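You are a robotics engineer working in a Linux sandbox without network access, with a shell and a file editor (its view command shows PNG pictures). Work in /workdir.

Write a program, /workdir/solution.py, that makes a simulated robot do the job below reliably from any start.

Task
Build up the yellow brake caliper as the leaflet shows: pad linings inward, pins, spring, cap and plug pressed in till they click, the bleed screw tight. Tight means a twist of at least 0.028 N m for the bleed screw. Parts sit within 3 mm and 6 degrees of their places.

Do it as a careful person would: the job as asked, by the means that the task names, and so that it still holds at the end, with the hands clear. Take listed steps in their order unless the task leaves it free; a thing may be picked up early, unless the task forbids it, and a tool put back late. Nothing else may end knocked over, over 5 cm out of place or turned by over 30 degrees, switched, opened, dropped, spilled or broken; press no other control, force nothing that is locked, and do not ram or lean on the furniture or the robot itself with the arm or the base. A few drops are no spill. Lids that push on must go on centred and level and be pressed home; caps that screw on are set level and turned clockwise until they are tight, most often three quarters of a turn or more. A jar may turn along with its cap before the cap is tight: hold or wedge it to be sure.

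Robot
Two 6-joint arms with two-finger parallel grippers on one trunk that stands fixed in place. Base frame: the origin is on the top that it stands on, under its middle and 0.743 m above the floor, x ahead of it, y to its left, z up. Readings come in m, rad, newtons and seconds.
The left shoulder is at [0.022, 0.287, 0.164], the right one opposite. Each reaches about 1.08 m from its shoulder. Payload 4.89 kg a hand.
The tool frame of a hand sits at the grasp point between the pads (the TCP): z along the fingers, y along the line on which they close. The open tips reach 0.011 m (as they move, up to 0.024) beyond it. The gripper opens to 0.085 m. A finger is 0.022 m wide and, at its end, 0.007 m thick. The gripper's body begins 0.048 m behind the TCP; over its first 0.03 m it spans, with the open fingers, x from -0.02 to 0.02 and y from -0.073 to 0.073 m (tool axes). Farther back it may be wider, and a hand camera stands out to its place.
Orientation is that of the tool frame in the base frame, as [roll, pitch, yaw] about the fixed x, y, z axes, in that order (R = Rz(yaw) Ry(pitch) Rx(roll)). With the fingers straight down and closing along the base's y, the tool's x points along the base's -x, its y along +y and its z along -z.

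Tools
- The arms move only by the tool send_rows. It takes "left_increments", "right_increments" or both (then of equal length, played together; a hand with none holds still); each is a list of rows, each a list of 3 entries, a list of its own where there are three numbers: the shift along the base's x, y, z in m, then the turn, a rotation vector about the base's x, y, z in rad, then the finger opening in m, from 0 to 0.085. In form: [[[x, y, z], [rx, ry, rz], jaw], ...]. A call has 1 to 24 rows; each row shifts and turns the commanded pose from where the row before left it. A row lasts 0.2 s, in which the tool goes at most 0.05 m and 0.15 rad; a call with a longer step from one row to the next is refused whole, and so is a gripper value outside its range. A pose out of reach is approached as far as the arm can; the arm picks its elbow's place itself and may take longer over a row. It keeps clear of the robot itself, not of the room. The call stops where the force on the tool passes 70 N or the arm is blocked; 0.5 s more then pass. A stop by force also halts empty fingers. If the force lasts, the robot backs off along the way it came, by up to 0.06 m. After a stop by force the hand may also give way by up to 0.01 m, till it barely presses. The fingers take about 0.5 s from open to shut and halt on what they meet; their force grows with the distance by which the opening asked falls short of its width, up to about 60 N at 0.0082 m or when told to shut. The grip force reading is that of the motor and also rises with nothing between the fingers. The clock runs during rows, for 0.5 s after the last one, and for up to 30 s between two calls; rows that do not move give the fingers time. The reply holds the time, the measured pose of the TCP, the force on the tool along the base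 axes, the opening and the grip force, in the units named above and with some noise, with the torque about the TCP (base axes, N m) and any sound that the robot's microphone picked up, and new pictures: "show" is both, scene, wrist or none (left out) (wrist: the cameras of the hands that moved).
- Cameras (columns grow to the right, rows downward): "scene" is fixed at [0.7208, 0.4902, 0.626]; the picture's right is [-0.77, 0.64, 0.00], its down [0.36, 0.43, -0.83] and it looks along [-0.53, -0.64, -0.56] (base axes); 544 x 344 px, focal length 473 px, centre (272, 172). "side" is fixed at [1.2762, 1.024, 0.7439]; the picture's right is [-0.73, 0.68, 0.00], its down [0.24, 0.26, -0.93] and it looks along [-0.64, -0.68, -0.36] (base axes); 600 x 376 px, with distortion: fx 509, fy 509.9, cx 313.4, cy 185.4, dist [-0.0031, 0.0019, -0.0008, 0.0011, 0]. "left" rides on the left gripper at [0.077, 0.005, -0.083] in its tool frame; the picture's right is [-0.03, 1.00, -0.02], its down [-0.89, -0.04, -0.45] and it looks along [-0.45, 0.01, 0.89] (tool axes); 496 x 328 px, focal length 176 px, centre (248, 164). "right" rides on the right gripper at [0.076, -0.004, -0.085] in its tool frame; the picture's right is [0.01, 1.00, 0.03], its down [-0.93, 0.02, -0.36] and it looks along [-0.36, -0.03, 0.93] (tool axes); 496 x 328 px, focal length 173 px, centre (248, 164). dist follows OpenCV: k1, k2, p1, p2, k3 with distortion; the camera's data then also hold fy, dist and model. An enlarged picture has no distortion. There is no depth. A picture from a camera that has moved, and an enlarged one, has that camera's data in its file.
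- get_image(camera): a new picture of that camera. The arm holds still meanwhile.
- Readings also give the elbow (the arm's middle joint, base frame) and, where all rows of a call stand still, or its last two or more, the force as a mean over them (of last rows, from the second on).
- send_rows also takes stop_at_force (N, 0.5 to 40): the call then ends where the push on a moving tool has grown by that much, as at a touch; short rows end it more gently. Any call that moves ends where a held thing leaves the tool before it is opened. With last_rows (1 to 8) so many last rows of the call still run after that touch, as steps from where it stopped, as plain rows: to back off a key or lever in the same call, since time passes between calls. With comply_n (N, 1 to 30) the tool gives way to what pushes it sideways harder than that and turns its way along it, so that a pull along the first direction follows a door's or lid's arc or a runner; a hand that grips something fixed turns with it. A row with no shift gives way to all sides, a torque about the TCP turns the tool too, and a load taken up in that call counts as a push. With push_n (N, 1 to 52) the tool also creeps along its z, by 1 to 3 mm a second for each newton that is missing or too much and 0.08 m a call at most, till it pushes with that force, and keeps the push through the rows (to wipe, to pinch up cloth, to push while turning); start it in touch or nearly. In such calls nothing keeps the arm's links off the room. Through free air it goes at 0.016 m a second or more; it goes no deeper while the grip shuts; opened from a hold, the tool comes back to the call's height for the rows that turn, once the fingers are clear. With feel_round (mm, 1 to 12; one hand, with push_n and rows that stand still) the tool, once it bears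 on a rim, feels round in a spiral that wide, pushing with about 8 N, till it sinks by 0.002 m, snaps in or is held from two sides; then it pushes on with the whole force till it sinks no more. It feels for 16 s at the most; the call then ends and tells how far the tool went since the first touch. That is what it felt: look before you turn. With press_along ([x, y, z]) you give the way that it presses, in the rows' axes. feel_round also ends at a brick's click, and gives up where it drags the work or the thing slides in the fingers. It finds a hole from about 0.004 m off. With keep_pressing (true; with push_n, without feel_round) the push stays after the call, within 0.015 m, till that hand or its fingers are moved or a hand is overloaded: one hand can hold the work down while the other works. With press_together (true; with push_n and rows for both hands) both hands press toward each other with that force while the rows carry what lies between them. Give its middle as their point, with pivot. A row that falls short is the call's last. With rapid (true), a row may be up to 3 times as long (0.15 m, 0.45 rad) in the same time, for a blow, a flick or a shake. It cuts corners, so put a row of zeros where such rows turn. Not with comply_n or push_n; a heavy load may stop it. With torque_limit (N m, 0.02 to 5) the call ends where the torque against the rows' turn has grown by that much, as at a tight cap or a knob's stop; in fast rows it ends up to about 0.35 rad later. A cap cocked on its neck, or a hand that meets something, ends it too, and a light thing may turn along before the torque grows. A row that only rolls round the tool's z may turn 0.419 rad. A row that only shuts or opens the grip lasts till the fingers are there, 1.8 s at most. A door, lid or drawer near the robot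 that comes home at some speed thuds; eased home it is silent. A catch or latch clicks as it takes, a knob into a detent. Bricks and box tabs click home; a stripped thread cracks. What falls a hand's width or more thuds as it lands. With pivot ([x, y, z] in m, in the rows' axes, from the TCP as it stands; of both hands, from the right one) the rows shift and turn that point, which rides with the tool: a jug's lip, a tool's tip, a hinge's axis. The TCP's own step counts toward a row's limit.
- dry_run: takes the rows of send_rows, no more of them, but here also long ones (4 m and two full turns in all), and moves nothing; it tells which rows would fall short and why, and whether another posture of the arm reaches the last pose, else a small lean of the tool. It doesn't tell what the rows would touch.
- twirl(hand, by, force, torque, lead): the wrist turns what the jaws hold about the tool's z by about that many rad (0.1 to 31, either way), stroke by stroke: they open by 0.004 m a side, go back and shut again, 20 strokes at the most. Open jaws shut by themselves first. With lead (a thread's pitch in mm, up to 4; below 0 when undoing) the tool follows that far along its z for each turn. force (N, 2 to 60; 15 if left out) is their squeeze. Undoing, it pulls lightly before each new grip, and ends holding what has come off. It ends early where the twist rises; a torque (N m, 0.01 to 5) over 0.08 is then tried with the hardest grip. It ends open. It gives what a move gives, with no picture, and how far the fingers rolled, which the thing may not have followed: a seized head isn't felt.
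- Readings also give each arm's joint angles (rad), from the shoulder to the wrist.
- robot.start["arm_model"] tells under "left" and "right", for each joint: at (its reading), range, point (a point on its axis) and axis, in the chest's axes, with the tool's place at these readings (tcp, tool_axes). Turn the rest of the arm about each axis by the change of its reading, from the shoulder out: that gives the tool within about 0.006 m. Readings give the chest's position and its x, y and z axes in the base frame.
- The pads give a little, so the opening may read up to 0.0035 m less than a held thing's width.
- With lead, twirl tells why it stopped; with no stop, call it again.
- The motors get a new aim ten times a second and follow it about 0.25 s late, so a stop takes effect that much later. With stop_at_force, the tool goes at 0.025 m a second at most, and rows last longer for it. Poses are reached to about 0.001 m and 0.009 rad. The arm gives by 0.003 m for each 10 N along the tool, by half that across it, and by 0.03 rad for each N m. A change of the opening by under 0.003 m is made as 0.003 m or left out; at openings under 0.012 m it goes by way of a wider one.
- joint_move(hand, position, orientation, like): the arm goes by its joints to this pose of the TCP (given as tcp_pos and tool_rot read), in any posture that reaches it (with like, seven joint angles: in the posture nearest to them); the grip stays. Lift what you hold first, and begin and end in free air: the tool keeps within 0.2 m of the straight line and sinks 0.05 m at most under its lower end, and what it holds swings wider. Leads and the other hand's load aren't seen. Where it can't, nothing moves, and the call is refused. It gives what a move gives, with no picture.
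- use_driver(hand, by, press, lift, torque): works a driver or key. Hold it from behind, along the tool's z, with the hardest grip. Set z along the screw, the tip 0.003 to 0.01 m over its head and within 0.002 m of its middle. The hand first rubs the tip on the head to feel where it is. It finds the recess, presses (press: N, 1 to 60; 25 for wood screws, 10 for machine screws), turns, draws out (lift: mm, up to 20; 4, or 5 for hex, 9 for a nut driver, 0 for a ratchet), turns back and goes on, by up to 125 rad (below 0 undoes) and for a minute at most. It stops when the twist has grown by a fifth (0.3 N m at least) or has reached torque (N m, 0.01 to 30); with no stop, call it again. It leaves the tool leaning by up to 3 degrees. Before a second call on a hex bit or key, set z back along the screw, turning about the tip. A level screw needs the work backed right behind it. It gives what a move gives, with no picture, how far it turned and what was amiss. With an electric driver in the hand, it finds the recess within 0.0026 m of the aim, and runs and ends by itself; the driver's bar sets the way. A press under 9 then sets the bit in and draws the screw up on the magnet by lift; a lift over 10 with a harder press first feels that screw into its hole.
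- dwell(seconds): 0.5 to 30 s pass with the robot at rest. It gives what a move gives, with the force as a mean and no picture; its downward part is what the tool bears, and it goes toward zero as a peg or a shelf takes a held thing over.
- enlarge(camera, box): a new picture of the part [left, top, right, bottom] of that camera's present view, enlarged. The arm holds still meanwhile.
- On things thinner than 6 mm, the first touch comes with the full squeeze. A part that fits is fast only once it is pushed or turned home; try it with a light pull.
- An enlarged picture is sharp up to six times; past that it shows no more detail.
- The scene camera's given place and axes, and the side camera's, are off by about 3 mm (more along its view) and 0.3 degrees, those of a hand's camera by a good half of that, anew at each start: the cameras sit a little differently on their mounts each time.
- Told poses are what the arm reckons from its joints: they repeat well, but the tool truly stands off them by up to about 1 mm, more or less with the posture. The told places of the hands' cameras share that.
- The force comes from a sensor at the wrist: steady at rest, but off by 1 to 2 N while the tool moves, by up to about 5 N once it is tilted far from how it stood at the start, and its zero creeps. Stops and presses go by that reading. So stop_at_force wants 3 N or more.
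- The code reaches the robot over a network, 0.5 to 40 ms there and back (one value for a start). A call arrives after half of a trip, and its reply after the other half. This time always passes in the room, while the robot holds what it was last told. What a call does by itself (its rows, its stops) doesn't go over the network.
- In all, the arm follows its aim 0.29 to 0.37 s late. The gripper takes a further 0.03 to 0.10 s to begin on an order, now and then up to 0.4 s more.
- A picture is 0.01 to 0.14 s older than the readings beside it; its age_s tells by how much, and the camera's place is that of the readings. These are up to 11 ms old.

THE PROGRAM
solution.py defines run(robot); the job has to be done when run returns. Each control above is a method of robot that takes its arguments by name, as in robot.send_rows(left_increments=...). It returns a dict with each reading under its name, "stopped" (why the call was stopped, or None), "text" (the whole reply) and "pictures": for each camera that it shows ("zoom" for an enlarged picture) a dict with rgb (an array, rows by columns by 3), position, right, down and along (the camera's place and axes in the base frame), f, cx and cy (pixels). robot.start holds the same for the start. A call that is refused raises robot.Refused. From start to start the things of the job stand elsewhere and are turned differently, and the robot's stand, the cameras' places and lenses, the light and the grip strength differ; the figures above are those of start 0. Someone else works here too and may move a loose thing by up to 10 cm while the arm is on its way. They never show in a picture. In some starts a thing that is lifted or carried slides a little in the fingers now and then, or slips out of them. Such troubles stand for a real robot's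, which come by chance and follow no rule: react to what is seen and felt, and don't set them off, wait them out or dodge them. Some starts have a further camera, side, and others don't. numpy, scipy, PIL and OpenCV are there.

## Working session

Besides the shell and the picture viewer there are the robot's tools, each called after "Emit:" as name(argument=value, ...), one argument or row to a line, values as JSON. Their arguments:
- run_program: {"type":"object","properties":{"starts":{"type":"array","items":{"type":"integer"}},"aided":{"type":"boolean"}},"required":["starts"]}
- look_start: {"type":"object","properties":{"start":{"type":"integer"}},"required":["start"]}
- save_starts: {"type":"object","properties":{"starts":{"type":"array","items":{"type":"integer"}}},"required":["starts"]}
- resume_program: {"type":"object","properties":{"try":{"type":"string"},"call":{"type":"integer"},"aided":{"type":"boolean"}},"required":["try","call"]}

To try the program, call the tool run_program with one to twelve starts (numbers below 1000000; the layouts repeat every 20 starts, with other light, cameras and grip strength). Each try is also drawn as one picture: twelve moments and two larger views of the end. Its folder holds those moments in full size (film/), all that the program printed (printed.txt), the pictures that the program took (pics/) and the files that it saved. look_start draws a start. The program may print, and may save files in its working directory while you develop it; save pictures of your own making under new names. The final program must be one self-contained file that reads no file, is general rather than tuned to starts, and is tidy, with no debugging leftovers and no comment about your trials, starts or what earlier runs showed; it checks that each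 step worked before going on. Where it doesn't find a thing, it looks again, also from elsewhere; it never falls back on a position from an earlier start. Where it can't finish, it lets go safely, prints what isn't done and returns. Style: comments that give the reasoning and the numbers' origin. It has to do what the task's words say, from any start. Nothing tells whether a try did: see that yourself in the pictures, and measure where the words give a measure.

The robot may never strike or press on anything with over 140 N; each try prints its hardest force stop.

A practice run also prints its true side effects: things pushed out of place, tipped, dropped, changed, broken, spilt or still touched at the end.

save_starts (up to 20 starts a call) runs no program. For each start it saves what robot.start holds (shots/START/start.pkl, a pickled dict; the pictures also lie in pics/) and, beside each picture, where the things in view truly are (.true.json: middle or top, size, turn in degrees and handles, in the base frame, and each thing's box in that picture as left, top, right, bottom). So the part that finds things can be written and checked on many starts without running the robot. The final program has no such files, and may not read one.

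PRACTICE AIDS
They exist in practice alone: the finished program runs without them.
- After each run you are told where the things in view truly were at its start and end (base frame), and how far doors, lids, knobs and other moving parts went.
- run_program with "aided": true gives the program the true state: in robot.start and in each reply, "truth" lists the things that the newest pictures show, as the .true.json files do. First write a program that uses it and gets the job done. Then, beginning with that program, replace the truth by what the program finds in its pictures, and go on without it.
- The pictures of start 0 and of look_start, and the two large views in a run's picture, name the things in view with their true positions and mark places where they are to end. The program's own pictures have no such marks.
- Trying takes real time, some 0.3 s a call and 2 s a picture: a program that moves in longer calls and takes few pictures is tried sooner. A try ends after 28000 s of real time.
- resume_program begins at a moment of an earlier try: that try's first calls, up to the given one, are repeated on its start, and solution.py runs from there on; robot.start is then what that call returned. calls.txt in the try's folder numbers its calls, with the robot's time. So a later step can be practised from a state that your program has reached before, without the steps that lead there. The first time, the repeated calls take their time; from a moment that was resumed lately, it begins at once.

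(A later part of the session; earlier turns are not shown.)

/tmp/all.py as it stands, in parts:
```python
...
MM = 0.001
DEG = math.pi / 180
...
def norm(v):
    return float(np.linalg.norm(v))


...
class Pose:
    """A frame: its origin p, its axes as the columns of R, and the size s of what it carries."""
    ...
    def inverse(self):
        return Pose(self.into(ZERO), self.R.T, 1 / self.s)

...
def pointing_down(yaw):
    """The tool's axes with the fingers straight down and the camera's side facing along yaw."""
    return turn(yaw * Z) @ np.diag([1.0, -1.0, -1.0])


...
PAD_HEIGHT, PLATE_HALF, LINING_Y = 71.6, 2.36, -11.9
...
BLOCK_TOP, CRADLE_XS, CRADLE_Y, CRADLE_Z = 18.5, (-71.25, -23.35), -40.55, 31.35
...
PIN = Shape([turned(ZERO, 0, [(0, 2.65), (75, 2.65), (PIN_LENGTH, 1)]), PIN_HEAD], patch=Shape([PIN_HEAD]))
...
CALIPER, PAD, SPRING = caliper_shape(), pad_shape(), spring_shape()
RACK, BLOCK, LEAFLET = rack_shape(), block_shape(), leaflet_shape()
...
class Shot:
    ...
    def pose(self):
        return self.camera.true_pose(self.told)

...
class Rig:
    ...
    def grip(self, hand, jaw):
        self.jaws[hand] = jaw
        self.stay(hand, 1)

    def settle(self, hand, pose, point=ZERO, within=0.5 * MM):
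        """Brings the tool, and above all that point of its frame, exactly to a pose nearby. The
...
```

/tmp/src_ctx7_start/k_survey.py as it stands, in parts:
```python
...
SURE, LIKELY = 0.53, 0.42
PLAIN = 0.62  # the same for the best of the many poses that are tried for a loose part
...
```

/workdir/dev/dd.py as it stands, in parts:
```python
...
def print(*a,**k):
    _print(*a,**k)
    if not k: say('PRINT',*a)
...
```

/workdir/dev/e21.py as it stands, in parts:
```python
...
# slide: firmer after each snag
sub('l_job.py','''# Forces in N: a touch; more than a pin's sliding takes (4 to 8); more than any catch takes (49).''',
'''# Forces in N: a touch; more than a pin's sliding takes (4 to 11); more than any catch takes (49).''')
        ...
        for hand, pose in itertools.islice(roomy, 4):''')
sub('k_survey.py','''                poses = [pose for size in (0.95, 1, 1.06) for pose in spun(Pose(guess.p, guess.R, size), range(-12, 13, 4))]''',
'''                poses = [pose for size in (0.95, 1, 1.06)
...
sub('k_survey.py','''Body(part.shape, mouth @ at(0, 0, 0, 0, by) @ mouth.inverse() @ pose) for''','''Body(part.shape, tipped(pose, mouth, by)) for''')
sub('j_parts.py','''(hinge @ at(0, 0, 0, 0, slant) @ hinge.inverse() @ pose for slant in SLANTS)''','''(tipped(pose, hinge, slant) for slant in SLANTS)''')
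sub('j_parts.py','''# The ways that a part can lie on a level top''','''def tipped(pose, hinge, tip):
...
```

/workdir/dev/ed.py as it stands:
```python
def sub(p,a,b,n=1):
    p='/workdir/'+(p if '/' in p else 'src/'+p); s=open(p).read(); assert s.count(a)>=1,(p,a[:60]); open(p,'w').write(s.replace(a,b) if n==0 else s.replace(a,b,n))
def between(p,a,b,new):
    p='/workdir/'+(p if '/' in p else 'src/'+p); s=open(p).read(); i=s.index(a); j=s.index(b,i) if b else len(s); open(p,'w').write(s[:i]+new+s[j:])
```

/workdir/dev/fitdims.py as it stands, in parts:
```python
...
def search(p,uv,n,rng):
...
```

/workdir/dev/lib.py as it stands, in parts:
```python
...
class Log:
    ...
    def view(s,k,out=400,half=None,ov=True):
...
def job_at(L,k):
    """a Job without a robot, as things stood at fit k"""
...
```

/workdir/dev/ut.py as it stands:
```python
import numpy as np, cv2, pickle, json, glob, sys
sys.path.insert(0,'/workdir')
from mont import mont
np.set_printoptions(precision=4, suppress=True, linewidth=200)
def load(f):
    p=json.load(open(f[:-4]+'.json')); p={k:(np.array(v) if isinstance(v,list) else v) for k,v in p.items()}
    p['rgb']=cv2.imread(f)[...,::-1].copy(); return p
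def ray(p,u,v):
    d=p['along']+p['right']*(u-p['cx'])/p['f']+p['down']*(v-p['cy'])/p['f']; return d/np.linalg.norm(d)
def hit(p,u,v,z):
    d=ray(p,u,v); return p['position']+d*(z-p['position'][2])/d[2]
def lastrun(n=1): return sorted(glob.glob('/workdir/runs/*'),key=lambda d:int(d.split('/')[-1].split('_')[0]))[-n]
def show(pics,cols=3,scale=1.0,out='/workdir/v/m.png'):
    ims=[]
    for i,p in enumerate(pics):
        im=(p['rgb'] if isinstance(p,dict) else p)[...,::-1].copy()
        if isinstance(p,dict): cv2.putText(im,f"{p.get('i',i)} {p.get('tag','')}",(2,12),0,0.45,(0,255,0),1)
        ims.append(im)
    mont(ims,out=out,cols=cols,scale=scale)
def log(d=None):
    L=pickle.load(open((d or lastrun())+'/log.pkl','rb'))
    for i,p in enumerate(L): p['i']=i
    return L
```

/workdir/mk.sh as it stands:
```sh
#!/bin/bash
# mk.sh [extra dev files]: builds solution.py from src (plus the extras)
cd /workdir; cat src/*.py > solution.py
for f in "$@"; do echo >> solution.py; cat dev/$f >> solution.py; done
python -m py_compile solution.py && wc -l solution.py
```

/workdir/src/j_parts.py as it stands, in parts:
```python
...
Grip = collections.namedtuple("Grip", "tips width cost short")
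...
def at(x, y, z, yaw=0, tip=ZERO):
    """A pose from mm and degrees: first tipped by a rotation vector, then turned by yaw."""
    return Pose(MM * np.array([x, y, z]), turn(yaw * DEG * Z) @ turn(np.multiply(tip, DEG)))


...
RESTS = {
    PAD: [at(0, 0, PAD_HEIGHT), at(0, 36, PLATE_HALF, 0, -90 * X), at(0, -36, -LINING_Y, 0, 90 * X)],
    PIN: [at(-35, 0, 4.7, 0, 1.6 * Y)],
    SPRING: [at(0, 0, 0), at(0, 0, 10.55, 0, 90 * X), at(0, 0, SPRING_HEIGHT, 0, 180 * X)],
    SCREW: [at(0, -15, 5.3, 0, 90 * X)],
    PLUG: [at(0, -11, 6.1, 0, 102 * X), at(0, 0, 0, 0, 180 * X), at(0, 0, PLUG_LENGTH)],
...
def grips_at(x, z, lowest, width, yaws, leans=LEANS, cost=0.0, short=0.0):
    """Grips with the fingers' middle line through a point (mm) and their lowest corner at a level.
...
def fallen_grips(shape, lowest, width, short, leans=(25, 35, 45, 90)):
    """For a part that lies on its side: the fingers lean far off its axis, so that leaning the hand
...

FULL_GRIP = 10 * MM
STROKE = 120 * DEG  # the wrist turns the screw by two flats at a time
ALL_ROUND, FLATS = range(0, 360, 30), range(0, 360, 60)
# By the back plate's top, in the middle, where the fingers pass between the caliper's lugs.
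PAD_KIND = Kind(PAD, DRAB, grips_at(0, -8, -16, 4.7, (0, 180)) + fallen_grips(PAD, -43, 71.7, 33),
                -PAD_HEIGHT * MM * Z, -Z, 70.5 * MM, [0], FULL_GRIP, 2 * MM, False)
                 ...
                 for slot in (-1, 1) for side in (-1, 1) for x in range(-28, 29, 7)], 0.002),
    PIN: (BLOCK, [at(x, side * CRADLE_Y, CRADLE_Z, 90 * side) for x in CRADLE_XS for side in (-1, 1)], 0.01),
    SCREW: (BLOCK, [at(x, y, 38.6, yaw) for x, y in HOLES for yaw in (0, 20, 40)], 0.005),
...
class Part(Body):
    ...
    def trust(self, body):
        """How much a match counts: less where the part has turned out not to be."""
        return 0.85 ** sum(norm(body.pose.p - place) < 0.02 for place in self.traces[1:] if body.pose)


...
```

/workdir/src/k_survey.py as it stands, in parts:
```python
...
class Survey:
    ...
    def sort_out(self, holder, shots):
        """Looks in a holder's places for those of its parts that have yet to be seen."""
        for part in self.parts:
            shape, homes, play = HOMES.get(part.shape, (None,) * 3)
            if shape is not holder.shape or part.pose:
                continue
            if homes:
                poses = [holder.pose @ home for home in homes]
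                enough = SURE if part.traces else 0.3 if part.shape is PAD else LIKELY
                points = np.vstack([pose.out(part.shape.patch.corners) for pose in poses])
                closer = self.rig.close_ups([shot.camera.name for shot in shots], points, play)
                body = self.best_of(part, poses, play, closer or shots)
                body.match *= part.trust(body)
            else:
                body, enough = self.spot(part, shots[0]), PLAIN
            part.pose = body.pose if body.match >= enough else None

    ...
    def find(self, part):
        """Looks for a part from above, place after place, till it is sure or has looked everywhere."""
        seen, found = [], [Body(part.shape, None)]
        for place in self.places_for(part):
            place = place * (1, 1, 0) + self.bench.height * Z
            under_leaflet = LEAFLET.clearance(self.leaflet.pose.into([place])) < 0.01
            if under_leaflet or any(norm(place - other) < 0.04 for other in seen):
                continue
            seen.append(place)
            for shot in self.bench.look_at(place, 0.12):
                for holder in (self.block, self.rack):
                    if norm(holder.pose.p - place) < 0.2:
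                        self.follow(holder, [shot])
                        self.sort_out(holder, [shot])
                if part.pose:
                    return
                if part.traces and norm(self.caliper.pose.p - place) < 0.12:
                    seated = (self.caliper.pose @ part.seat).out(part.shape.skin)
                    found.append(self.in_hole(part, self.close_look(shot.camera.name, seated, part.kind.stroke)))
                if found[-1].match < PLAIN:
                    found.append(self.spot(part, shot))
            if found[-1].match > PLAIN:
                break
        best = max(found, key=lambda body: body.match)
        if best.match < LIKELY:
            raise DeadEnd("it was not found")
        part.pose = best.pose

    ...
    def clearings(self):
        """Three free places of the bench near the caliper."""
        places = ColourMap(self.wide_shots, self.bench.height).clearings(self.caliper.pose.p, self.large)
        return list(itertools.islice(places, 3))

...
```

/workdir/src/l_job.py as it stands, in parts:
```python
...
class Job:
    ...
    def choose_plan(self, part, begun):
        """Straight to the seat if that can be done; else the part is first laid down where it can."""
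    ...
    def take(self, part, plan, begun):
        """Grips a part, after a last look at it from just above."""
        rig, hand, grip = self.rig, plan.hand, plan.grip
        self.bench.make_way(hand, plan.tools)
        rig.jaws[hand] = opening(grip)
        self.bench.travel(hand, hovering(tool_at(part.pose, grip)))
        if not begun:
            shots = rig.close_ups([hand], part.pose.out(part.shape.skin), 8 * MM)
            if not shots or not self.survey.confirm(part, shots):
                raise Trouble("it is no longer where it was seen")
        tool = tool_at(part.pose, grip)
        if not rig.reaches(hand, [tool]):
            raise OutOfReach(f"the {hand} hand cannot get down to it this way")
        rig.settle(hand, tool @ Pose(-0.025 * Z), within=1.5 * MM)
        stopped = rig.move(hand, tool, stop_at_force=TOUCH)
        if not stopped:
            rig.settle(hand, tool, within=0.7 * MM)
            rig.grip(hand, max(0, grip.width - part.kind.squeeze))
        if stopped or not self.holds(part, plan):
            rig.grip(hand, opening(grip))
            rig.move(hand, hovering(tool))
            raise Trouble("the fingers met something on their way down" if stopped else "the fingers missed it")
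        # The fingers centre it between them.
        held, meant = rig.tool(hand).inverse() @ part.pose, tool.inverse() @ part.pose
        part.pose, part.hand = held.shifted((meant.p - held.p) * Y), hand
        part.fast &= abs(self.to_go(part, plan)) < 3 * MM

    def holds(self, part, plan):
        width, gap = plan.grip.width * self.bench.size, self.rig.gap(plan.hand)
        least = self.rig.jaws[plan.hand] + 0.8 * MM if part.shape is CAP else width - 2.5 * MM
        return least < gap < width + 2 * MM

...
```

```bash
cd /workdir && awk '/first pin: DROP/{p=1} p' runs/047_start67/trace.txt | grep " PIN \|PLAN" | head -22 | cut -c1-170; grep "FALLEN first\|PLAN first" runs/047_start67/trace.txt | cut -c1-170
```

```text
 192.8  fit#334 match_among PIN [346.6, 146.5, 23.6] [0.0, 0.0, -143.8] s1.017 d[0.3, -0.3, -0.0] m0.64 n180 ['le68']
 192.8  fit#335 match_among PIN [280.3, 98.3, 23.6] [-0.0, -0.0, 35.8] s1.017 d[0.4, 0.5, -0.0] m0.52 n181 ['le68']
 192.8  fit#336 match_among PIN [232.6, 142.6, 23.6] [-0.0, 0.0, 35.5] s1.017 d[0.9, -0.8, -0.0] m0.05 n117 ['le68']
 192.8 PLAN first pin left   lean 0 cost 0.00 short 0.000 [[0.39, 0.38, 0.04, 1.02], [0.66, 0.53, 0.1, 1.37]]
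 195.4  fit#337 match_among PIN [346.7, 146.8, 23.6] [-0.0, 0.0, -143.2] s1.017 d[0.1, 0.4, -0.0] m0.47 n229 ['le69']
 195.4  fit#338 match_among PIN [351.0, 146.0, 23.6] [-0.0, 0.0, -145.8] s1.017 d[0.1, -0.5, -0.0] m0.52 n227 ['le69']
 205.4  fit#340 match_among PIN [347.1, 143.1, 23.5] [0.0, 0.0, -145.1] s1.017 d[0.9, -1.5, -0.0] m0.58 n171 ['le71']
 205.4  fit#341 match_among PIN [279.9, 96.4, 23.5] [-0.0, -0.0, 34.8] s1.017 d[0.1, 0.8, -0.0] m0.48 n179 ['le71']
 205.4  fit#342 match_among PIN [227.7, 136.8, 23.5] [-0.0, -0.0, 37.0] s1.017 d[-1.8, -0.1, 0.0] m0.13 n127 ['le71']
 205.4 PLAN first pin right   lean 0 cost 0.12 short 0.000 [[0.88, 0.63, 0.04, 0.27], [0.62, 0.51, 0.11, -0.08]]
 230.4  fit#345 match_among PIN [347.7, 143.2, 23.7] [-0.0, 0.0, -145.4] s1.017 d[0.6, 0.2, 0.0] m0.47 n229 ['ri76']
 230.4  fit#346 match_among PIN [351.1, 143.5, 23.7] [-0.0, 0.0, -145.4] s1.017 d[-0.3, 0.4, 0.0] m0.32 n226 ['ri76']
 238.7  fit#348 match_among PIN [346.0, 146.8, 24.0] [0.0, 0.0, -144.4] s1.017 d[0.0, -0.2, -0.0] m0.47 n163 ['ri78']
 238.7  fit#349 match_among PIN [233.1, 142.1, 23.9] [0.0, 0.0, 36.0] s1.017 d[1.6, -1.6, -0.0] m0.09 n116 ['ri78']
 238.7  fit#350 match_among PIN [277.1, 97.4, 24.0] [-0.0, 0.0, 35.6] s1.017 d[-0.4, 1.5, -0.0] m0.38 n166 ['ri78']
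 238.7  fit#351 match_among PIN [363.3, 156.0, 15.8] [0.0, 1.6, -145.3] s1.017 d[0.6, 1.4, 0.0] m0.57 n143 ['ri79']
 238.7  fit#352 match_among PIN [365.5, 153.6, 15.8] [0.0, 1.6, -149.5] s1.017 d[0.9, -0.1, -0.0] m0.37 n141 ['ri79']
 238.7  fit#353 match_among PIN [362.9, 156.9, 15.8] [-0.0, 1.6, -140.0] s1.017 d[0.4, -0.6, -0.0] m0.36 n143 ['ri79']
 238.7  fit#354 match_among PIN [309.5, 118.7, 15.8] [0.0, 1.6, 35.4] s1.017 d[-0.6, 1.1, 0.0] m0.44 n141 ['ri79']
 238.7  fit#355 match_among PIN [363.0, 156.6, 15.9] [-0.0, 1.6, -144.7] s1.017 d[0.5, 0.9, 0.0] m0.47 n133 ['ri80']
 238.7  fit#356 match_among PIN [363.4, 155.9, 15.9] [0.0, 1.6, -147.3] s1.017 d[1.0, 1.2, 0.0] m0.49 n133 ['ri80']
 238.7  fit#357 match_among PIN [362.5, 157.1, 15.8] [-0.0, 1.6, -139.8] s1.017 d[0.1, 0.7, 0.0] m0.36 n133 ['ri80']
 170.8 PLAN first pin left   lean 0 cost 0.00 short 0.000 [[0.38, 0.36, 0.04, 1.01], [0.66, 0.53, 0.1, 1.37]]
 192.8 PLAN first pin left   lean 0 cost 0.00 short 0.000 [[0.39, 0.38, 0.04, 1.02], [0.66, 0.53, 0.1, 1.37]]
 205.4 PLAN first pin right   lean 0 cost 0.12 short 0.000 [[0.88, 0.63, 0.04, 0.27], [0.62, 0.51, 0.11, -0.08]]
 246.9 FALLEN first pin [363.2, 155.9, 15.7] [0.0, 1.6, -145.1] s1.017 m0.39 fit 372
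 256.3 FALLEN first pin [363.3, 155.8, 15.8] [0.0, 1.6, -145.1] s1.017 m0.42 fit 390
 269.1 FALLEN first pin [363.3, 155.7, 15.7] [0.0, 1.6, -145.4] s1.017 m0.32 fit 412
 280.2 FALLEN first pin [363.7, 155.5, 11.4] [-1.2, 1.6, -144.4] s1.017 m0.38 fit 438
 291.2 FALLEN first pin [363.9, 155.4, 11.7] [-1.1, 0.3, -143.9] s1.017 m0.45 fit 464
 305.4 FALLEN first pin [364.0, 158.0, 2.2] [0.3, -7.4, -143.2] s1.017 m0.13 fit 525
 333.0 FALLEN first pin [-144.3, -9.2, -3.2] [-0.0, 1.6, -157.9] s1.017 m0.03 fit 547
 333.0 FALLEN first pin [24.9, 31.0, -3.2] [0.0, 1.6, -168.3] s1.017 m0.00 fit 559
 351.3 FALLEN first pin [87.9, -25.4, -3.1] [0.0, 1.6, 85.9] s1.017 m0.00 fit 581
 364.0 FALLEN first pin [438.2, -202.0, 8.9] [-0.0, 1.6, -63.5] s1.017 m0.38 fit 608
 374.7 FALLEN first pin [446.4, -197.2, 11.0] [-0.1, 4.8, -64.7] s1.017 m0.42 fit 635
 386.4 FALLEN first pin [363.0, 155.5, 15.9] [0.0, 1.6, -144.8] s1.017 m0.68 fit 649
 386.4 PLAN first pin left   lean 2 cost 0.40 short 0.000 [[0.35, 0.38, 0.04, 0.97], [0.66, 0.53, 0.11, 1.37]]
```

```bash
cd /workdir/dev && cat > t48.py <<'EOF'
from lib import *
L=Log('047_start67')
show(L.view(334,480)+L.view(338,480)+L.view(338,480,ov=False)+L.view(345,480)+L.view(372,480)+L.view(649,480),4)
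EOF
python t48.py
```

```text
(no output)
```

View /workdir/v/m.png

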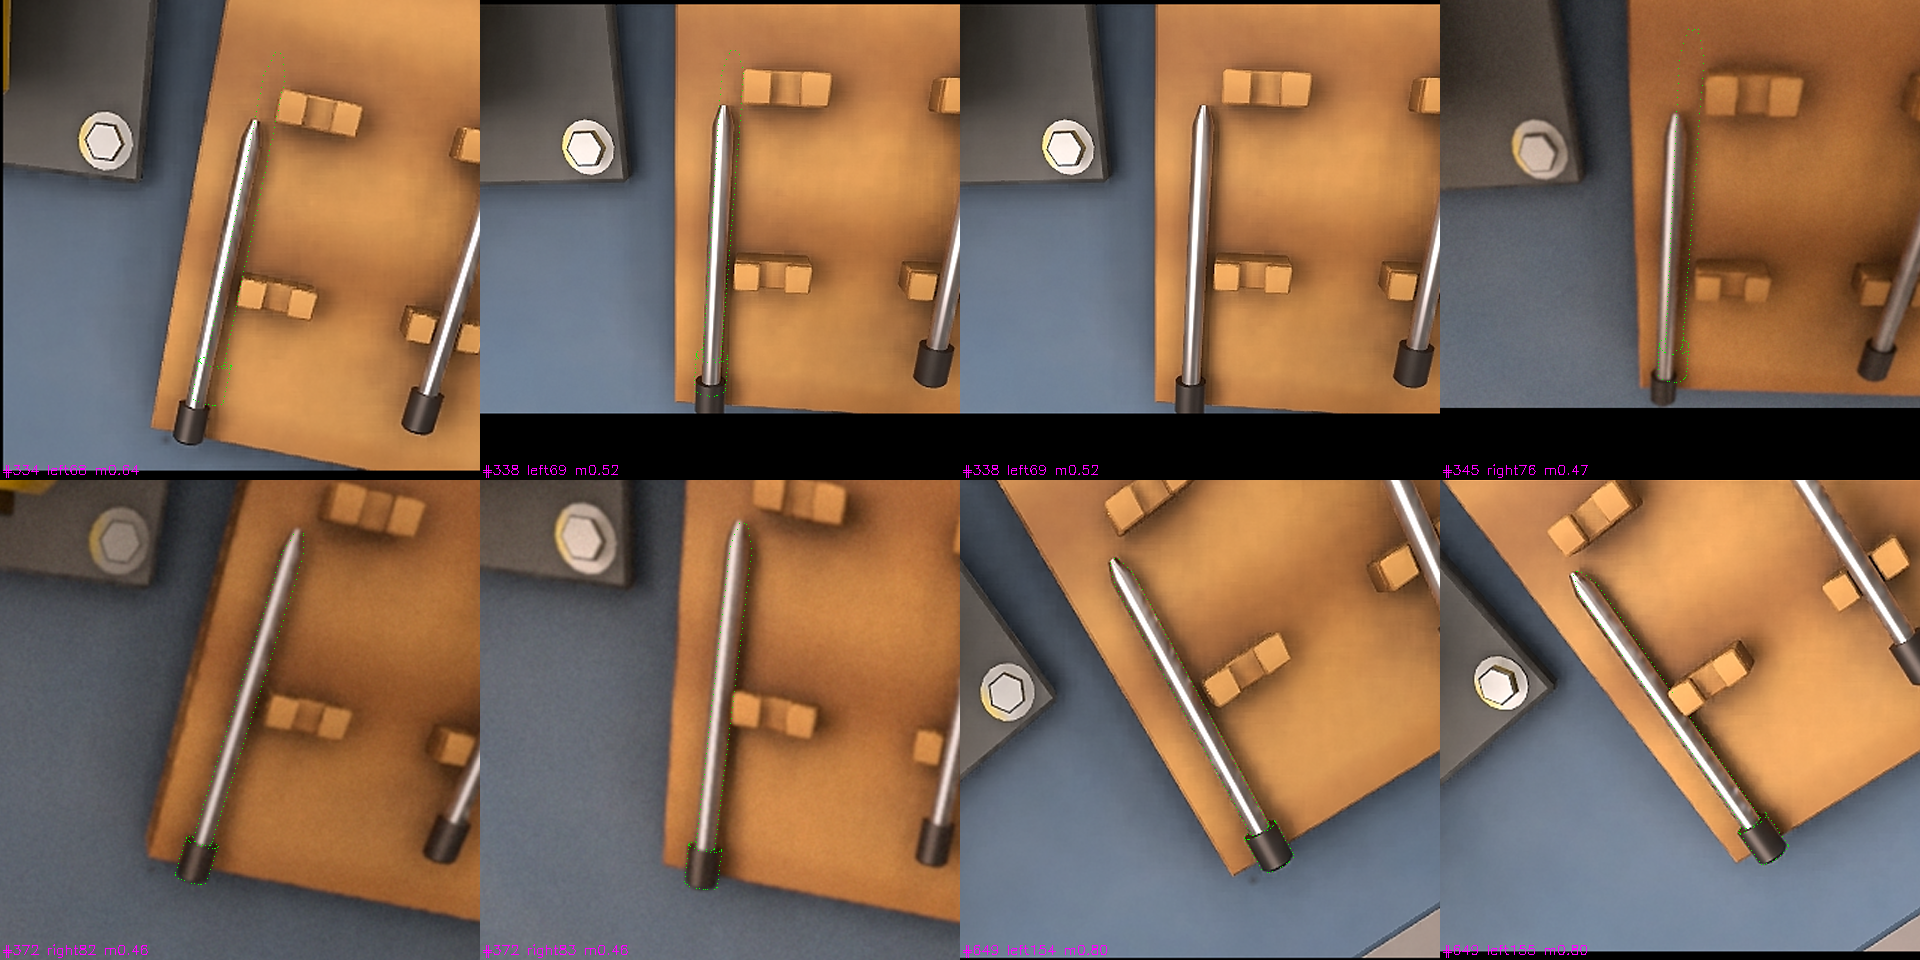

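```bash
cd /workdir && python3 - <<'EOF'
import glob,re,os
seen=set()
for d in sorted(glob.glob('runs/0*_start*')):
    try: T=open(d+'/trace.txt').read().splitlines()
    except: continue
    part=None
    for i,l in enumerate(T):
        m=re.search(r'PLAN (.*?) (left|right)',l)
        if m: part=m[1]
        if 'left the tool' in l and 'PRINT' not in l and '_carry_in' not in l.split()[2]:
            nxt=[x for x in T[i+1:] if 'PLAN' in x or 'PRINT' in x][1:3]
            print(d[5:],part,' '.join(l.split()[1:8]),re.search(r'row \d+',l)[0],'|',' / '.join(x[7:60] for x in nxt))
EOF
```

```text
029_start55 front pad attempt carry_in l 5 [321.6, -289.7, 129.3] row 5 | PLAN front pad left  cost 0.00 short 0.000 [[1.04, 0. / PLAN first pin left  cost 0.00 short 0.000 [[0.46, 0.
033_start53 first pin attempt take l 2 [122.3, -150.9, 87.9] row 2 | PLAN first pin left  cost 0.86 short 0.018 [[1.24, 0. / PLAN first pin left begun cost 0.00 short 0.000 [[1.1
033_start59 first pin attempt take l 2 [108.7, -142.7, 90.9] row 2 | PLAN first pin left  cost 0.86 short 0.018 [[1.26, 0. / PRINT first pin: the fingers met something on their w
033_start59 first pin attempt take l 2 [111.0, -145.8, 91.9] row 2 | PLAN first pin right  cost 1.40 short 0.049 [[0.83, 0 / PRINT first pin: the fingers met something on their w
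033_start60 second pin look_at travel l 4 [-89.3, 102.3, 263.2] row 2 | PRINT spring: stopped in row 3 (left hand): the force / PRINT Stopped: the spring is not in after 10 attempts
036_start78 back pad attempt carry_in r 5 [464.7, -384.2, 116.4] row 5 | PLAN back pad right  cost 0.00 short 0.000 [[-0.25, 0 / PLAN front pad right  cost 0.00 short 0.000 [[-0.19, 
036_start78 first pin attempt carry_in r 5 [589.2, 91.8, 75.2] row 5 | PLAN first pin right  cost 0.00 short 0.000 [[0.58, 0 / PLAN second pin right  cost 0.00 short 0.000 [[0.63, 
038_start69 inlet plug put_away settle l 1 [568.2, 22.3, 47.2] row 1 | PLAN inlet plug left  REST lean 102 cost 1.33 short 0 / PLAN inlet plug left  REST lean 102 cost 1.33 short 0
040_start92 back pad carry_in lift r 5 [521.7, -308.9, 124.0] row 5 | PLAN back pad right   lean 0 cost 0.00 short 0.000 [[ / PLAN front pad right   lean 0 cost 0.00 short 0.000 [
040_start92 second pin carry_in travel r 10 [594.2, -10.9, 137.5] row 8 | PLAN second pin left   lean 2 cost 0.40 short 0.000 [ / PRINT second pin: it is no longer where it was seen
043_start106 first pin carry_in travel l 18 [229.3, -232.9, 205.5] row 5 | PLAN first pin left   lean 0 cost 1.50 short 0.050 [[ / PRINT first pin: it is no longer where it was seen
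043_start106 second pin carry_in lift l 5 [230.6, -283.0, 77.8] row 5 | PLAN second pin left   lean 0 cost 1.50 short 0.054 [ / PLAN second pin left begun  lean 5 cost 0.22 short 0.
043_start110 front pad carry_in travel l 20 [160.2, -184.5, 179.5] row 9 | PLAN front pad right   lean 90 cost 1.10 short 0.033  / PLAN first pin right   lean 0 cost 0.00 short 0.000 [
044_start61 first pin carry_in travel r 15 [612.1, -86.4, 137.6] row 13 | PLAN first pin right   lean 0 cost 0.00 short 0.000 [ / PRINT first pin: it is no longer where it was seen
044_start69 first pin carry_in travel l 24 [549.7, -147.2, 219.4] row 24 | PRINT first pin: neither hand has room to take it / PRINT FAILED the first pin is not in after 7 attempts
044_start71 spring go_over travel r 11 [273.0, 174.3, 331.7] row 4 | PRINT spring: neither hand has room to take it / PRINT spring: neither hand has room to take it
045_start123 spring carry_in lift l 5 [265.2, 157.1, 69.8] row 5 | PLAN spring left   lean 0 cost 0.00 short 0.000 [[0.5 / PLAN bleed screw left   lean 0 cost 0.00 short 0.000 
045_start125 front pad carry_in lift r 5 [508.2, -415.0, 122.3] row 5 | PLAN front pad right   lean 0 cost 0.00 short 0.000 [ / PLAN first pin right   lean 0 cost 0.00 short 0.000 [
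046_start129 front pad carry_in lift l 5 [379.1, -322.0, 129.4] row 5 | PLAN front pad left   lean 0 cost 0.00 short 0.000 [[ / PLAN first pin left   lean 0 cost 0.22 short 0.000 [[
047_start77 front pad carry_in lift r 5 [469.1, -329.6, 125.1] row 5 | PLAN front pad right   lean 0 cost 0.00 short 0.000 [ / PLAN first pin right   lean 0 cost 0.00 short 0.000 [
```

```bash
cd /workdir/dev && cat > e22.py <<'EOF'
from ed import *
sub('l_job.py','''            rig.settle(hand, tool, within=0.7 * MM)
            rig.grip(hand, max(0, grip.width - part.kind.squeeze))
        if stopped or not self.holds(part, plan):''','''            rig.settle(hand, tool, within=0.7 * MM)
        if stopped or not self.shut_on(part, plan):''')
sub('l_job.py','''    def holds(self, part, plan):
''','''    def shut_on(self, part, plan):
        """Shuts the fingers on a part; returns whether they hold it. If it is thick enough for that,
        they meet it lightly first: on the top of a round thing, the full squeeze would wedge them."""
        light, full = plan.grip.width * self.bench.size - 3.5 * MM, max(0, plan.grip.width - part.kind.squeeze)
        for jaw in (light, full) if light > full + 4 * MM else (full,):
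            self.rig.grip(plan.hand, jaw)
            if not self.holds(part, plan):
                return False
        return True

    def holds(self, part, plan):
''')
sub('j_parts.py','''    PIN: (BLOCK, [at(x, side * CRADLE_Y, CRADLE_Z, 90 * side) for x in CRADLE_XS for side in (-1, 1)], 0.01),''',
'''    PIN: (BLOCK, [at(x, side * CRADLE_Y + y, CRADLE_Z, 90 * side)
                  for x in CRADLE_XS for side in (-1, 1) for y in range(-12, 13, 4)], 0.002),''')
sub('k_survey.py','''                body.match *= part.trust(body)
            else:''','''                # One that has fallen beside its place lies lower than it seems to.
                is_home = body.pose and min(norm(body.pose.p - pose.p) for pose in poses) < play + 4 * MM
                body.match *= part.trust(body) if is_home else 0
            else:''')
sub('j_parts.py','''    PAD: [at(0, 0, PAD_HEIGHT), at(0, 36, PLATE_HALF, 0, -90 * X), at(0, -36, -LINING_Y, 0, 90 * X)],''',
'''    PAD: [at(0, 36, PLATE_HALF, 0, -90 * X), at(0, -36, -LINING_Y, 0, 90 * X), at(0, 0, PAD_HEIGHT)],''')
sub('j_parts.py','''FULL_GRIP = 10 * MM
''','''def crosswise_grips():
    """For a pad that lies flat with no room at its sides: by top and foot, only to lay it elsewhere."""
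    return [Grip(rest.inverse() @ Pose(MM * np.array([x, 0, 1.3]), pointing_down(yaw * DEG)), PAD_HEIGHT * MM,
                 1.3 + abs(x) / 100, math.inf) for rest in RESTS[PAD][:2] for yaw in (0, 180) for x in (0, -15, 15)]


FULL_GRIP = 10 * MM
''')
sub('j_parts.py','''grips_at(0, -8, -16, 4.7, (0, 180)) + fallen_grips(PAD, -43, 71.7, 33),''','''grips_at(0, -8, -16, 4.7, (0, 180)) + fallen_grips(PAD, -43, 71.7, 33) + crosswise_grips(),''')
EOF
python e22.py; grep -h "FALLEN back\|back pad: neither" ../runs/047_start{61,67,74,78}/trace.txt | cut -c1-150;  grep -h "FALLEN first\|first pin: neither" ../runs/047_start74/trace.txt | awk '$0~/neither/ || $(NF-2)>"m0.4"' | cut -c1-150; grep -h "FALLEN spring\|spring: neither" ../runs/047_start71/trace.txt | awk '$0~/neither/ || $(NF-2)>"m0.4"'| cut -c1-150
```

```text
  81.0 FALLEN back pad [450.0, -238.7, 25.2] [-90.0, 0.0, 93.9] s1.029 m0.54 fit 126
 103.0 FALLEN back pad [449.7, -238.8, 25.6] [-90.0, -0.1, 93.9] s1.029 m0.55 fit 213
 127.5 FALLEN back pad [449.4, -238.7, 24.9] [91.2, 1.8, -86.0] s1.029 m0.64 fit 300
 127.5 PRINT back pad: neither hand has room to take it
 152.5 FALLEN back pad [442.2, -209.6, 34.8] [90.0, 0.0, -166.0] s1.029 m0.15 fit 387
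 173.1 FALLEN back pad [449.8, -238.8, 25.9] [-90.0, -0.0, 93.9] s1.029 m0.59 fit 474
 196.1 FALLEN back pad [449.8, -238.8, 25.6] [-90.0, -0.0, 94.0] s1.029 m0.53 fit 561
 244.6 FALLEN back pad [347.0, -307.9, 75.0] [1.7, -9.0, 87.0] s1.029 m0.25 fit 650
 281.0 FALLEN back pad [450.1, -239.0, 26.8] [-88.3, -0.4, 94.2] s1.028 m0.57 fit 755
 305.2 FALLEN back pad [490.2, -258.5, 9.8] [-90.0, 0.0, -79.8] s1.028 m0.12 fit 842
 323.2 FALLEN back pad [463.1, 283.6, 15.6] [-90.0, 0.0, -30.5] s1.028 m0.03 fit 955
 349.9 FALLEN back pad [256.5, 169.6, 19.3] [62.9, 16.2, 5.5] s1.028 m0.02 fit 1112
 373.6 FALLEN back pad [457.1, -302.4, 31.6] [65.4, -20.6, 19.1] s1.028 m0.28 fit 1199
 395.1 FALLEN back pad [490.5, -264.0, 19.4] [90.0, 0.0, 101.3] s1.028 m0.17 fit 1286
 426.0 FALLEN back pad [489.8, 16.1, 6.9] [90.0, 0.0, 98.0] s1.028 m0.21 fit 1388
 472.7 FALLEN back pad [505.9, -120.1, 13.0] [90.0, -0.0, 97.3] s1.028 m0.25 fit 1507
 497.7 FALLEN back pad [550.5, -86.4, 165.5] [59.0, 11.3, -75.5] s1.028 m0.11 fit 1607
 522.2 FALLEN back pad [491.0, -264.6, 19.4] [90.0, -0.0, 101.6] s1.028 m0.15 fit 1689
 565.0 FALLEN back pad [407.6, 262.0, 7.0] [90.0, 0.0, 1.0] s1.028 m0.10 fit 1808
 611.2 FALLEN back pad [623.7, -258.8, -2.6] [-90.1, 0.0, 179.9] s1.028 m0.80 fit 1885
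  80.8 FALLEN back pad [417.0, -187.1, 5.3] [90.1, -0.0, -31.0] s1.017 m0.88 fit 127
  80.8 PRINT back pad: neither hand has room to take it
 105.1 FALLEN back pad [417.1, -186.7, 5.3] [90.1, -0.0, -31.0] s1.017 m0.89 fit 202
 105.1 PRINT back pad: neither hand has room to take it
 130.5 FALLEN back pad [417.1, -186.7, 5.3] [90.1, -0.0, -30.9] s1.017 m0.75 fit 277
 130.5 PRINT back pad: neither hand has room to take it
  84.4 FALLEN back pad [461.3, -192.8, 35.4] [75.9, 0.1, -23.0] s1.001 m0.72 fit 148
  84.4 PRINT back pad: neither hand has room to take it
 109.0 FALLEN back pad [461.7, -192.8, 35.7] [75.8, 0.4, -23.0] s1.001 m0.73 fit 235
 109.0 PRINT back pad: neither hand has room to take it
 134.8 FALLEN back pad [461.3, -192.8, 34.4] [76.4, -0.6, -23.1] s1.001 m0.59 fit 322
 156.9 FALLEN back pad [461.6, -192.7, 33.8] [76.4, 0.9, -22.8] s1.001 m0.57 fit 409
 177.8 FALLEN back pad [497.9, -267.7, 2.7] [98.9, 12.7, -23.0] s1.001 m0.21 fit 496
 200.9 FALLEN back pad [461.5, -265.5, 6.7] [110.1, -6.8, -23.1] s1.001 m0.42 fit 583
 225.7 FALLEN back pad [445.5, -186.1, 71.8] [0.0, 0.0, -98.8] s1.001 m0.08 fit 692
 251.8 FALLEN back pad [490.5, -285.8, 3.9] [110.5, 11.2, -22.9] s1.001 m0.40 fit 783
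 264.8 FALLEN back pad [-51.7, 5.7, 69.6] [-0.3, -9.4, 96.9] s1.001 m0.47 fit 865
 302.7 FALLEN back pad [-1.8, -21.3, 71.7] [0.0, 0.0, 171.0] s1.001 m0.00 fit 901
 336.8 FALLEN back pad [418.9, 286.2, 90.1] [-0.0, -0.0, -132.8] s1.001 m0.02 fit 1057
 366.1 FALLEN back pad [455.4, -269.7, 24.0] [90.0, 0.0, -23.0] s1.001 m0.22 fit 1144
 388.7 FALLEN back pad [527.7, -205.4, 29.4] [90.0, -0.0, 158.9] s1.001 m0.12 fit 1231
 437.5 FALLEN back pad [200.4, -7.1, 60.7] [44.8, 7.6, -100.3] s1.001 m0.18 fit 1364
 466.0 FALLEN back pad [511.5, -12.7, 97.1] [76.9, -19.2, 6.0] s1.001 m0.13 fit 1464
 489.9 FALLEN back pad [565.7, -288.2, 34.1] [78.6, -0.5, 67.1] s1.001 m0.21 fit 1546
 510.4 FALLEN back pad [475.8, -239.7, 30.5] [74.8, 0.3, -113.0] s1.001 m0.25 fit 1633
 539.9 FALLEN back pad [199.3, 199.2, 42.0] [36.7, -3.1, -91.2] s1.001 m0.06 fit 1718
 555.9 FALLEN back pad [348.9, 422.3, 71.7] [0.0, -0.0, 47.6] s1.001 m0.00 fit 1743
 555.9 PRINT back pad: neither hand has room to take it
  83.2 FALLEN back pad [506.2, -330.9, 32.0] [90.0, 0.0, -171.3] s0.982 m0.27 fit 144
 105.2 FALLEN back pad [506.3, -357.7, 3.7] [97.9, -0.0, 98.5] s0.982 m0.40 fit 231
 128.6 FALLEN back pad [495.9, -376.7, -13.9] [140.9, 1.5, -81.3] s0.982 m0.20 fit 313
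 151.7 FALLEN back pad [540.4, -318.1, 6.0] [90.0, -0.0, 46.4] s0.982 m0.76 fit 400
 151.7 PRINT back pad: neither hand has room to take it
 174.8 FALLEN back pad [444.9, -400.1, 16.4] [90.0, -0.0, 6.5] s0.982 m0.14 fit 487
 198.8 FALLEN back pad [540.5, -318.1, 6.0] [90.0, -0.0, 46.5] s0.982 m0.77 fit 592
 198.8 PRINT back pad: neither hand has room to take it
 222.4 FALLEN back pad [449.9, -421.0, 16.3] [90.0, 0.0, 6.9] s0.982 m0.01 fit 679
 243.9 FALLEN back pad [513.3, -394.2, 16.3] [90.0, 0.0, 100.0] s0.982 m0.19 fit 766
 267.8 FALLEN back pad [540.3, -318.0, 6.0] [90.0, -0.0, 46.4] s0.982 m0.65 fit 853
 267.8 PRINT back pad: neither hand has room to take it
 624.9 FALLEN first pin [541.7, 92.9, 4.2] [2.0, 4.3, 164.0] s1.001 m0.60 fit 1794
 637.4 FALLEN first pin [474.3, 115.7, 8.8] [-0.6, -2.4, -15.6] s1.001 m0.50 fit 1820
 652.2 FALLEN first pin [541.6, 92.7, 3.9] [-0.0, 1.6, 164.1] s1.001 m0.52 fit 1842
 663.2 FALLEN first pin [541.8, 92.8, 4.0] [-0.0, 1.6, 164.1] s1.001 m0.51 fit 1868
 747.4 FALLEN first pin [541.4, 92.7, 3.5] [-2.1, 1.6, 164.2] s1.001 m0.64 fit 2096
 747.4 PRINT first pin: neither hand has room to take it
 768.9 FALLEN first pin [541.6, 92.7, 4.0] [-0.0, 1.6, 164.1] s1.001 m0.53 fit 2122
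 792.3 FALLEN first pin [541.5, 92.9, 4.5] [-0.0, 1.6, 164.0] s1.001 m0.56 fit 2186
 803.7 FALLEN first pin [541.7, 92.5, 3.2] [-1.3, 1.4, 164.2] s1.001 m0.62 fit 2212
 877.9 FALLEN first pin [541.7, 93.5, 5.7] [0.0, 1.6, 164.1] s1.001 m0.52 fit 2419
 928.6 PRINT first pin: neither hand has room to take it
 956.6 FALLEN first pin [541.8, 92.2, 2.1] [1.0, 2.5, 164.4] s1.001 m0.52 fit 2548
 976.0 FALLEN first pin [541.7, 93.2, 5.0] [0.0, 1.6, 163.7] s1.001 m0.46 fit 2612
 987.7 FALLEN first pin [541.7, 92.6, 3.9] [-0.0, 1.6, 164.1] s1.001 m0.46 fit 2638
1033.9 FALLEN first pin [482.4, -202.0, 17.6] [-0.0, 1.5, -113.1] s1.001 m0.48 fit 2776
1067.7 FALLEN first pin [541.8, 92.6, 3.3] [-0.0, 1.6, 164.1] s1.001 m0.46 fit 2855
1123.7 PRINT first pin: neither hand has room to take it
 479.9 FALLEN spring [284.0, -265.4, 24.2] [180.0, -0.0, -84.1] s0.993 m0.59 fit 680
 563.6 FALLEN spring [283.5, -264.5, 24.0] [-180.0, -0.0, 96.0] s0.993 m0.58 fit 821
 598.4 FALLEN spring [283.6, -264.3, 24.5] [-180.0, -0.0, 95.8] s0.993 m0.59 fit 892
 781.1 FALLEN spring [283.6, -264.4, 24.1] [180.0, -0.0, -84.2] s0.993 m0.59 fit 1222
 934.0 FALLEN spring [283.9, -264.3, 24.4] [-180.0, 0.0, -84.1] s0.993 m0.57 fit 1557
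1049.1 PRINT spring: neither hand has room to take it
1088.7 FALLEN spring [283.8, -263.8, 24.7] [-180.0, -0.0, 95.8] s0.993 m0.69 fit 1863
1088.7 PRINT spring: neither hand has room to take it
1121.6 FALLEN spring [283.7, -264.4, 24.4] [180.0, 0.0, -84.0] s0.993 m0.51 fit 1945
1150.4 FALLEN spring [283.7, -264.1, 24.6] [-180.0, -0.0, 95.9] s0.993 m0.56 fit 2028
1183.7 FALLEN spring [283.7, -263.9, 24.7] [-180.0, 0.0, -84.2] s0.993 m0.55 fit 2110
1210.8 FALLEN spring [283.7, -263.9, 24.5] [180.0, 0.0, -84.1] s0.993 m0.53 fit 2192
1331.7 FALLEN spring [283.9, -265.1, 24.7] [179.9, 0.0, 95.9] s0.993 m0.52 fit 2430
1474.8 FALLEN spring [283.7, -264.2, 24.5] [-180.0, 0.0, 95.8] s0.993 m0.50 fit 2765
1566.5 PRINT spring: neither hand has room to take it
```

```bash
cd /workdir/dev && cat > e23.py <<'EOF'
from ed import *
sub('k_survey.py','''            if found[-1].match > PLAIN:
                break
''','''            # Two fair matches at one place count for as much as a plain one.
            fair = [body.pose.p for body in found if body.match > (LIKELY + SURE) / 2]
            if found[-1].match > PLAIN or any(norm(a - b) < 3 * MM for a, b in itertools.combinations(fair, 2)):
                break
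''')
EOF
python e23.py; cat > t49.py <<'EOF'
from lib import *
import time
ims=[]
for s,k in ((67,127),(74,148),(78,400),(61,126)):
    L=Log(f'047_start{s}')
    k=max(range(k-46,k+1),key=lambda i:L.F[i]['match']+0.08*(i==k))
    J,part,b=job_at(L,k); part.pose=b.pose; t=time.time()
    try:
        p=J.choose_plan(part,False); print(s,p.hand,p.grip.cost,p.grip.short,p.rest and p.rest.p.round(3),round(time.time()-t,1))
    except Trouble as e: print(s,e,round(time.time()-t,1),[c.round(2) for c in J.survey.clearings()])
    ims+=L.view(k,480,0.12)[:1]
show(ims,4)
EOF
python t49.py
```

```text
67 left 1.45 inf [ 0.522 -0.115  0.004] 1.4
74 right 1.3250000000000002 0.033 [ 0.33  -0.132  0.012] 1.0
78 right 1.45 inf [0.624 0.017 0.005] 2.2
61 right 1.3250000000000002 0.033 [ 0.598 -0.254 -0.003] 1.4
```

View /workdir/v/m.png

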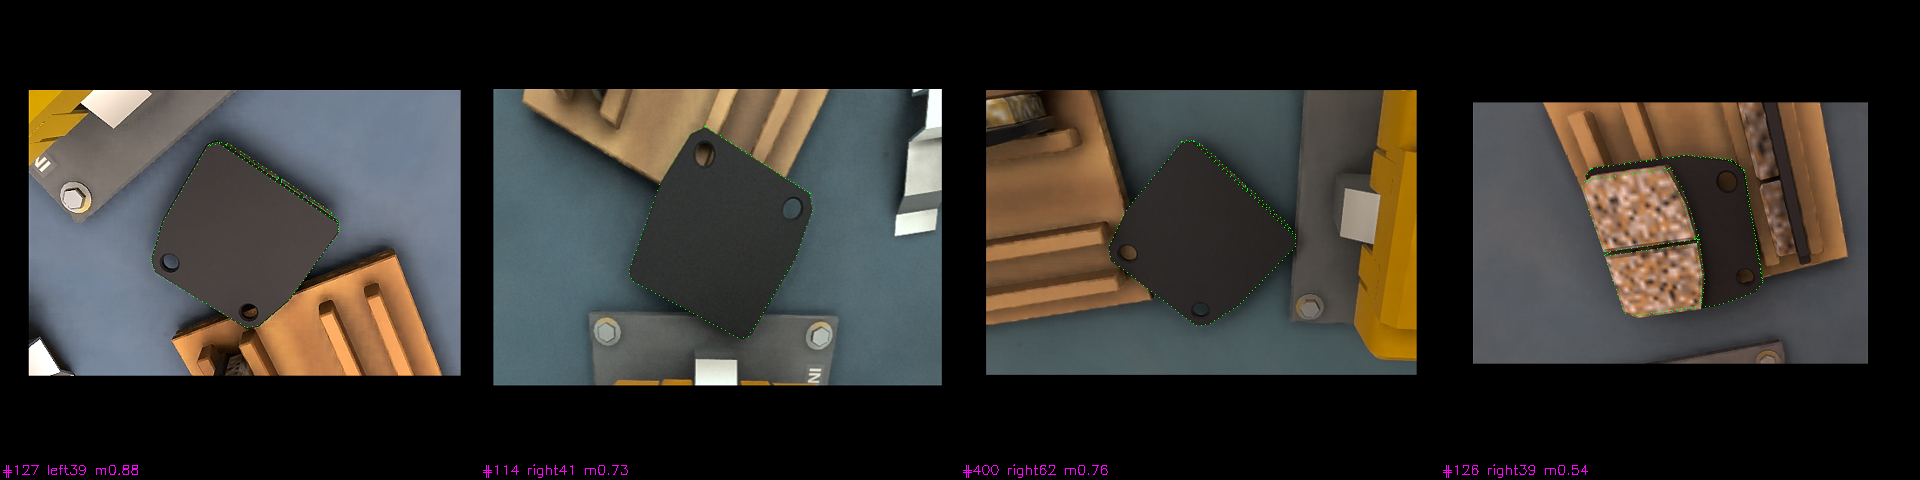

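```bash
cd /workdir && python dev/lint.py && grep -c "shut_on\|crosswise_grips\|Two fair matches" src/*.py | grep -v ":0" && ./mk.sh debug.py drop.py
```

```text
undefined []
unused [] []
src/j_parts.py:2
src/k_survey.py:1
src/l_job.py:2
2398 solution.py
```

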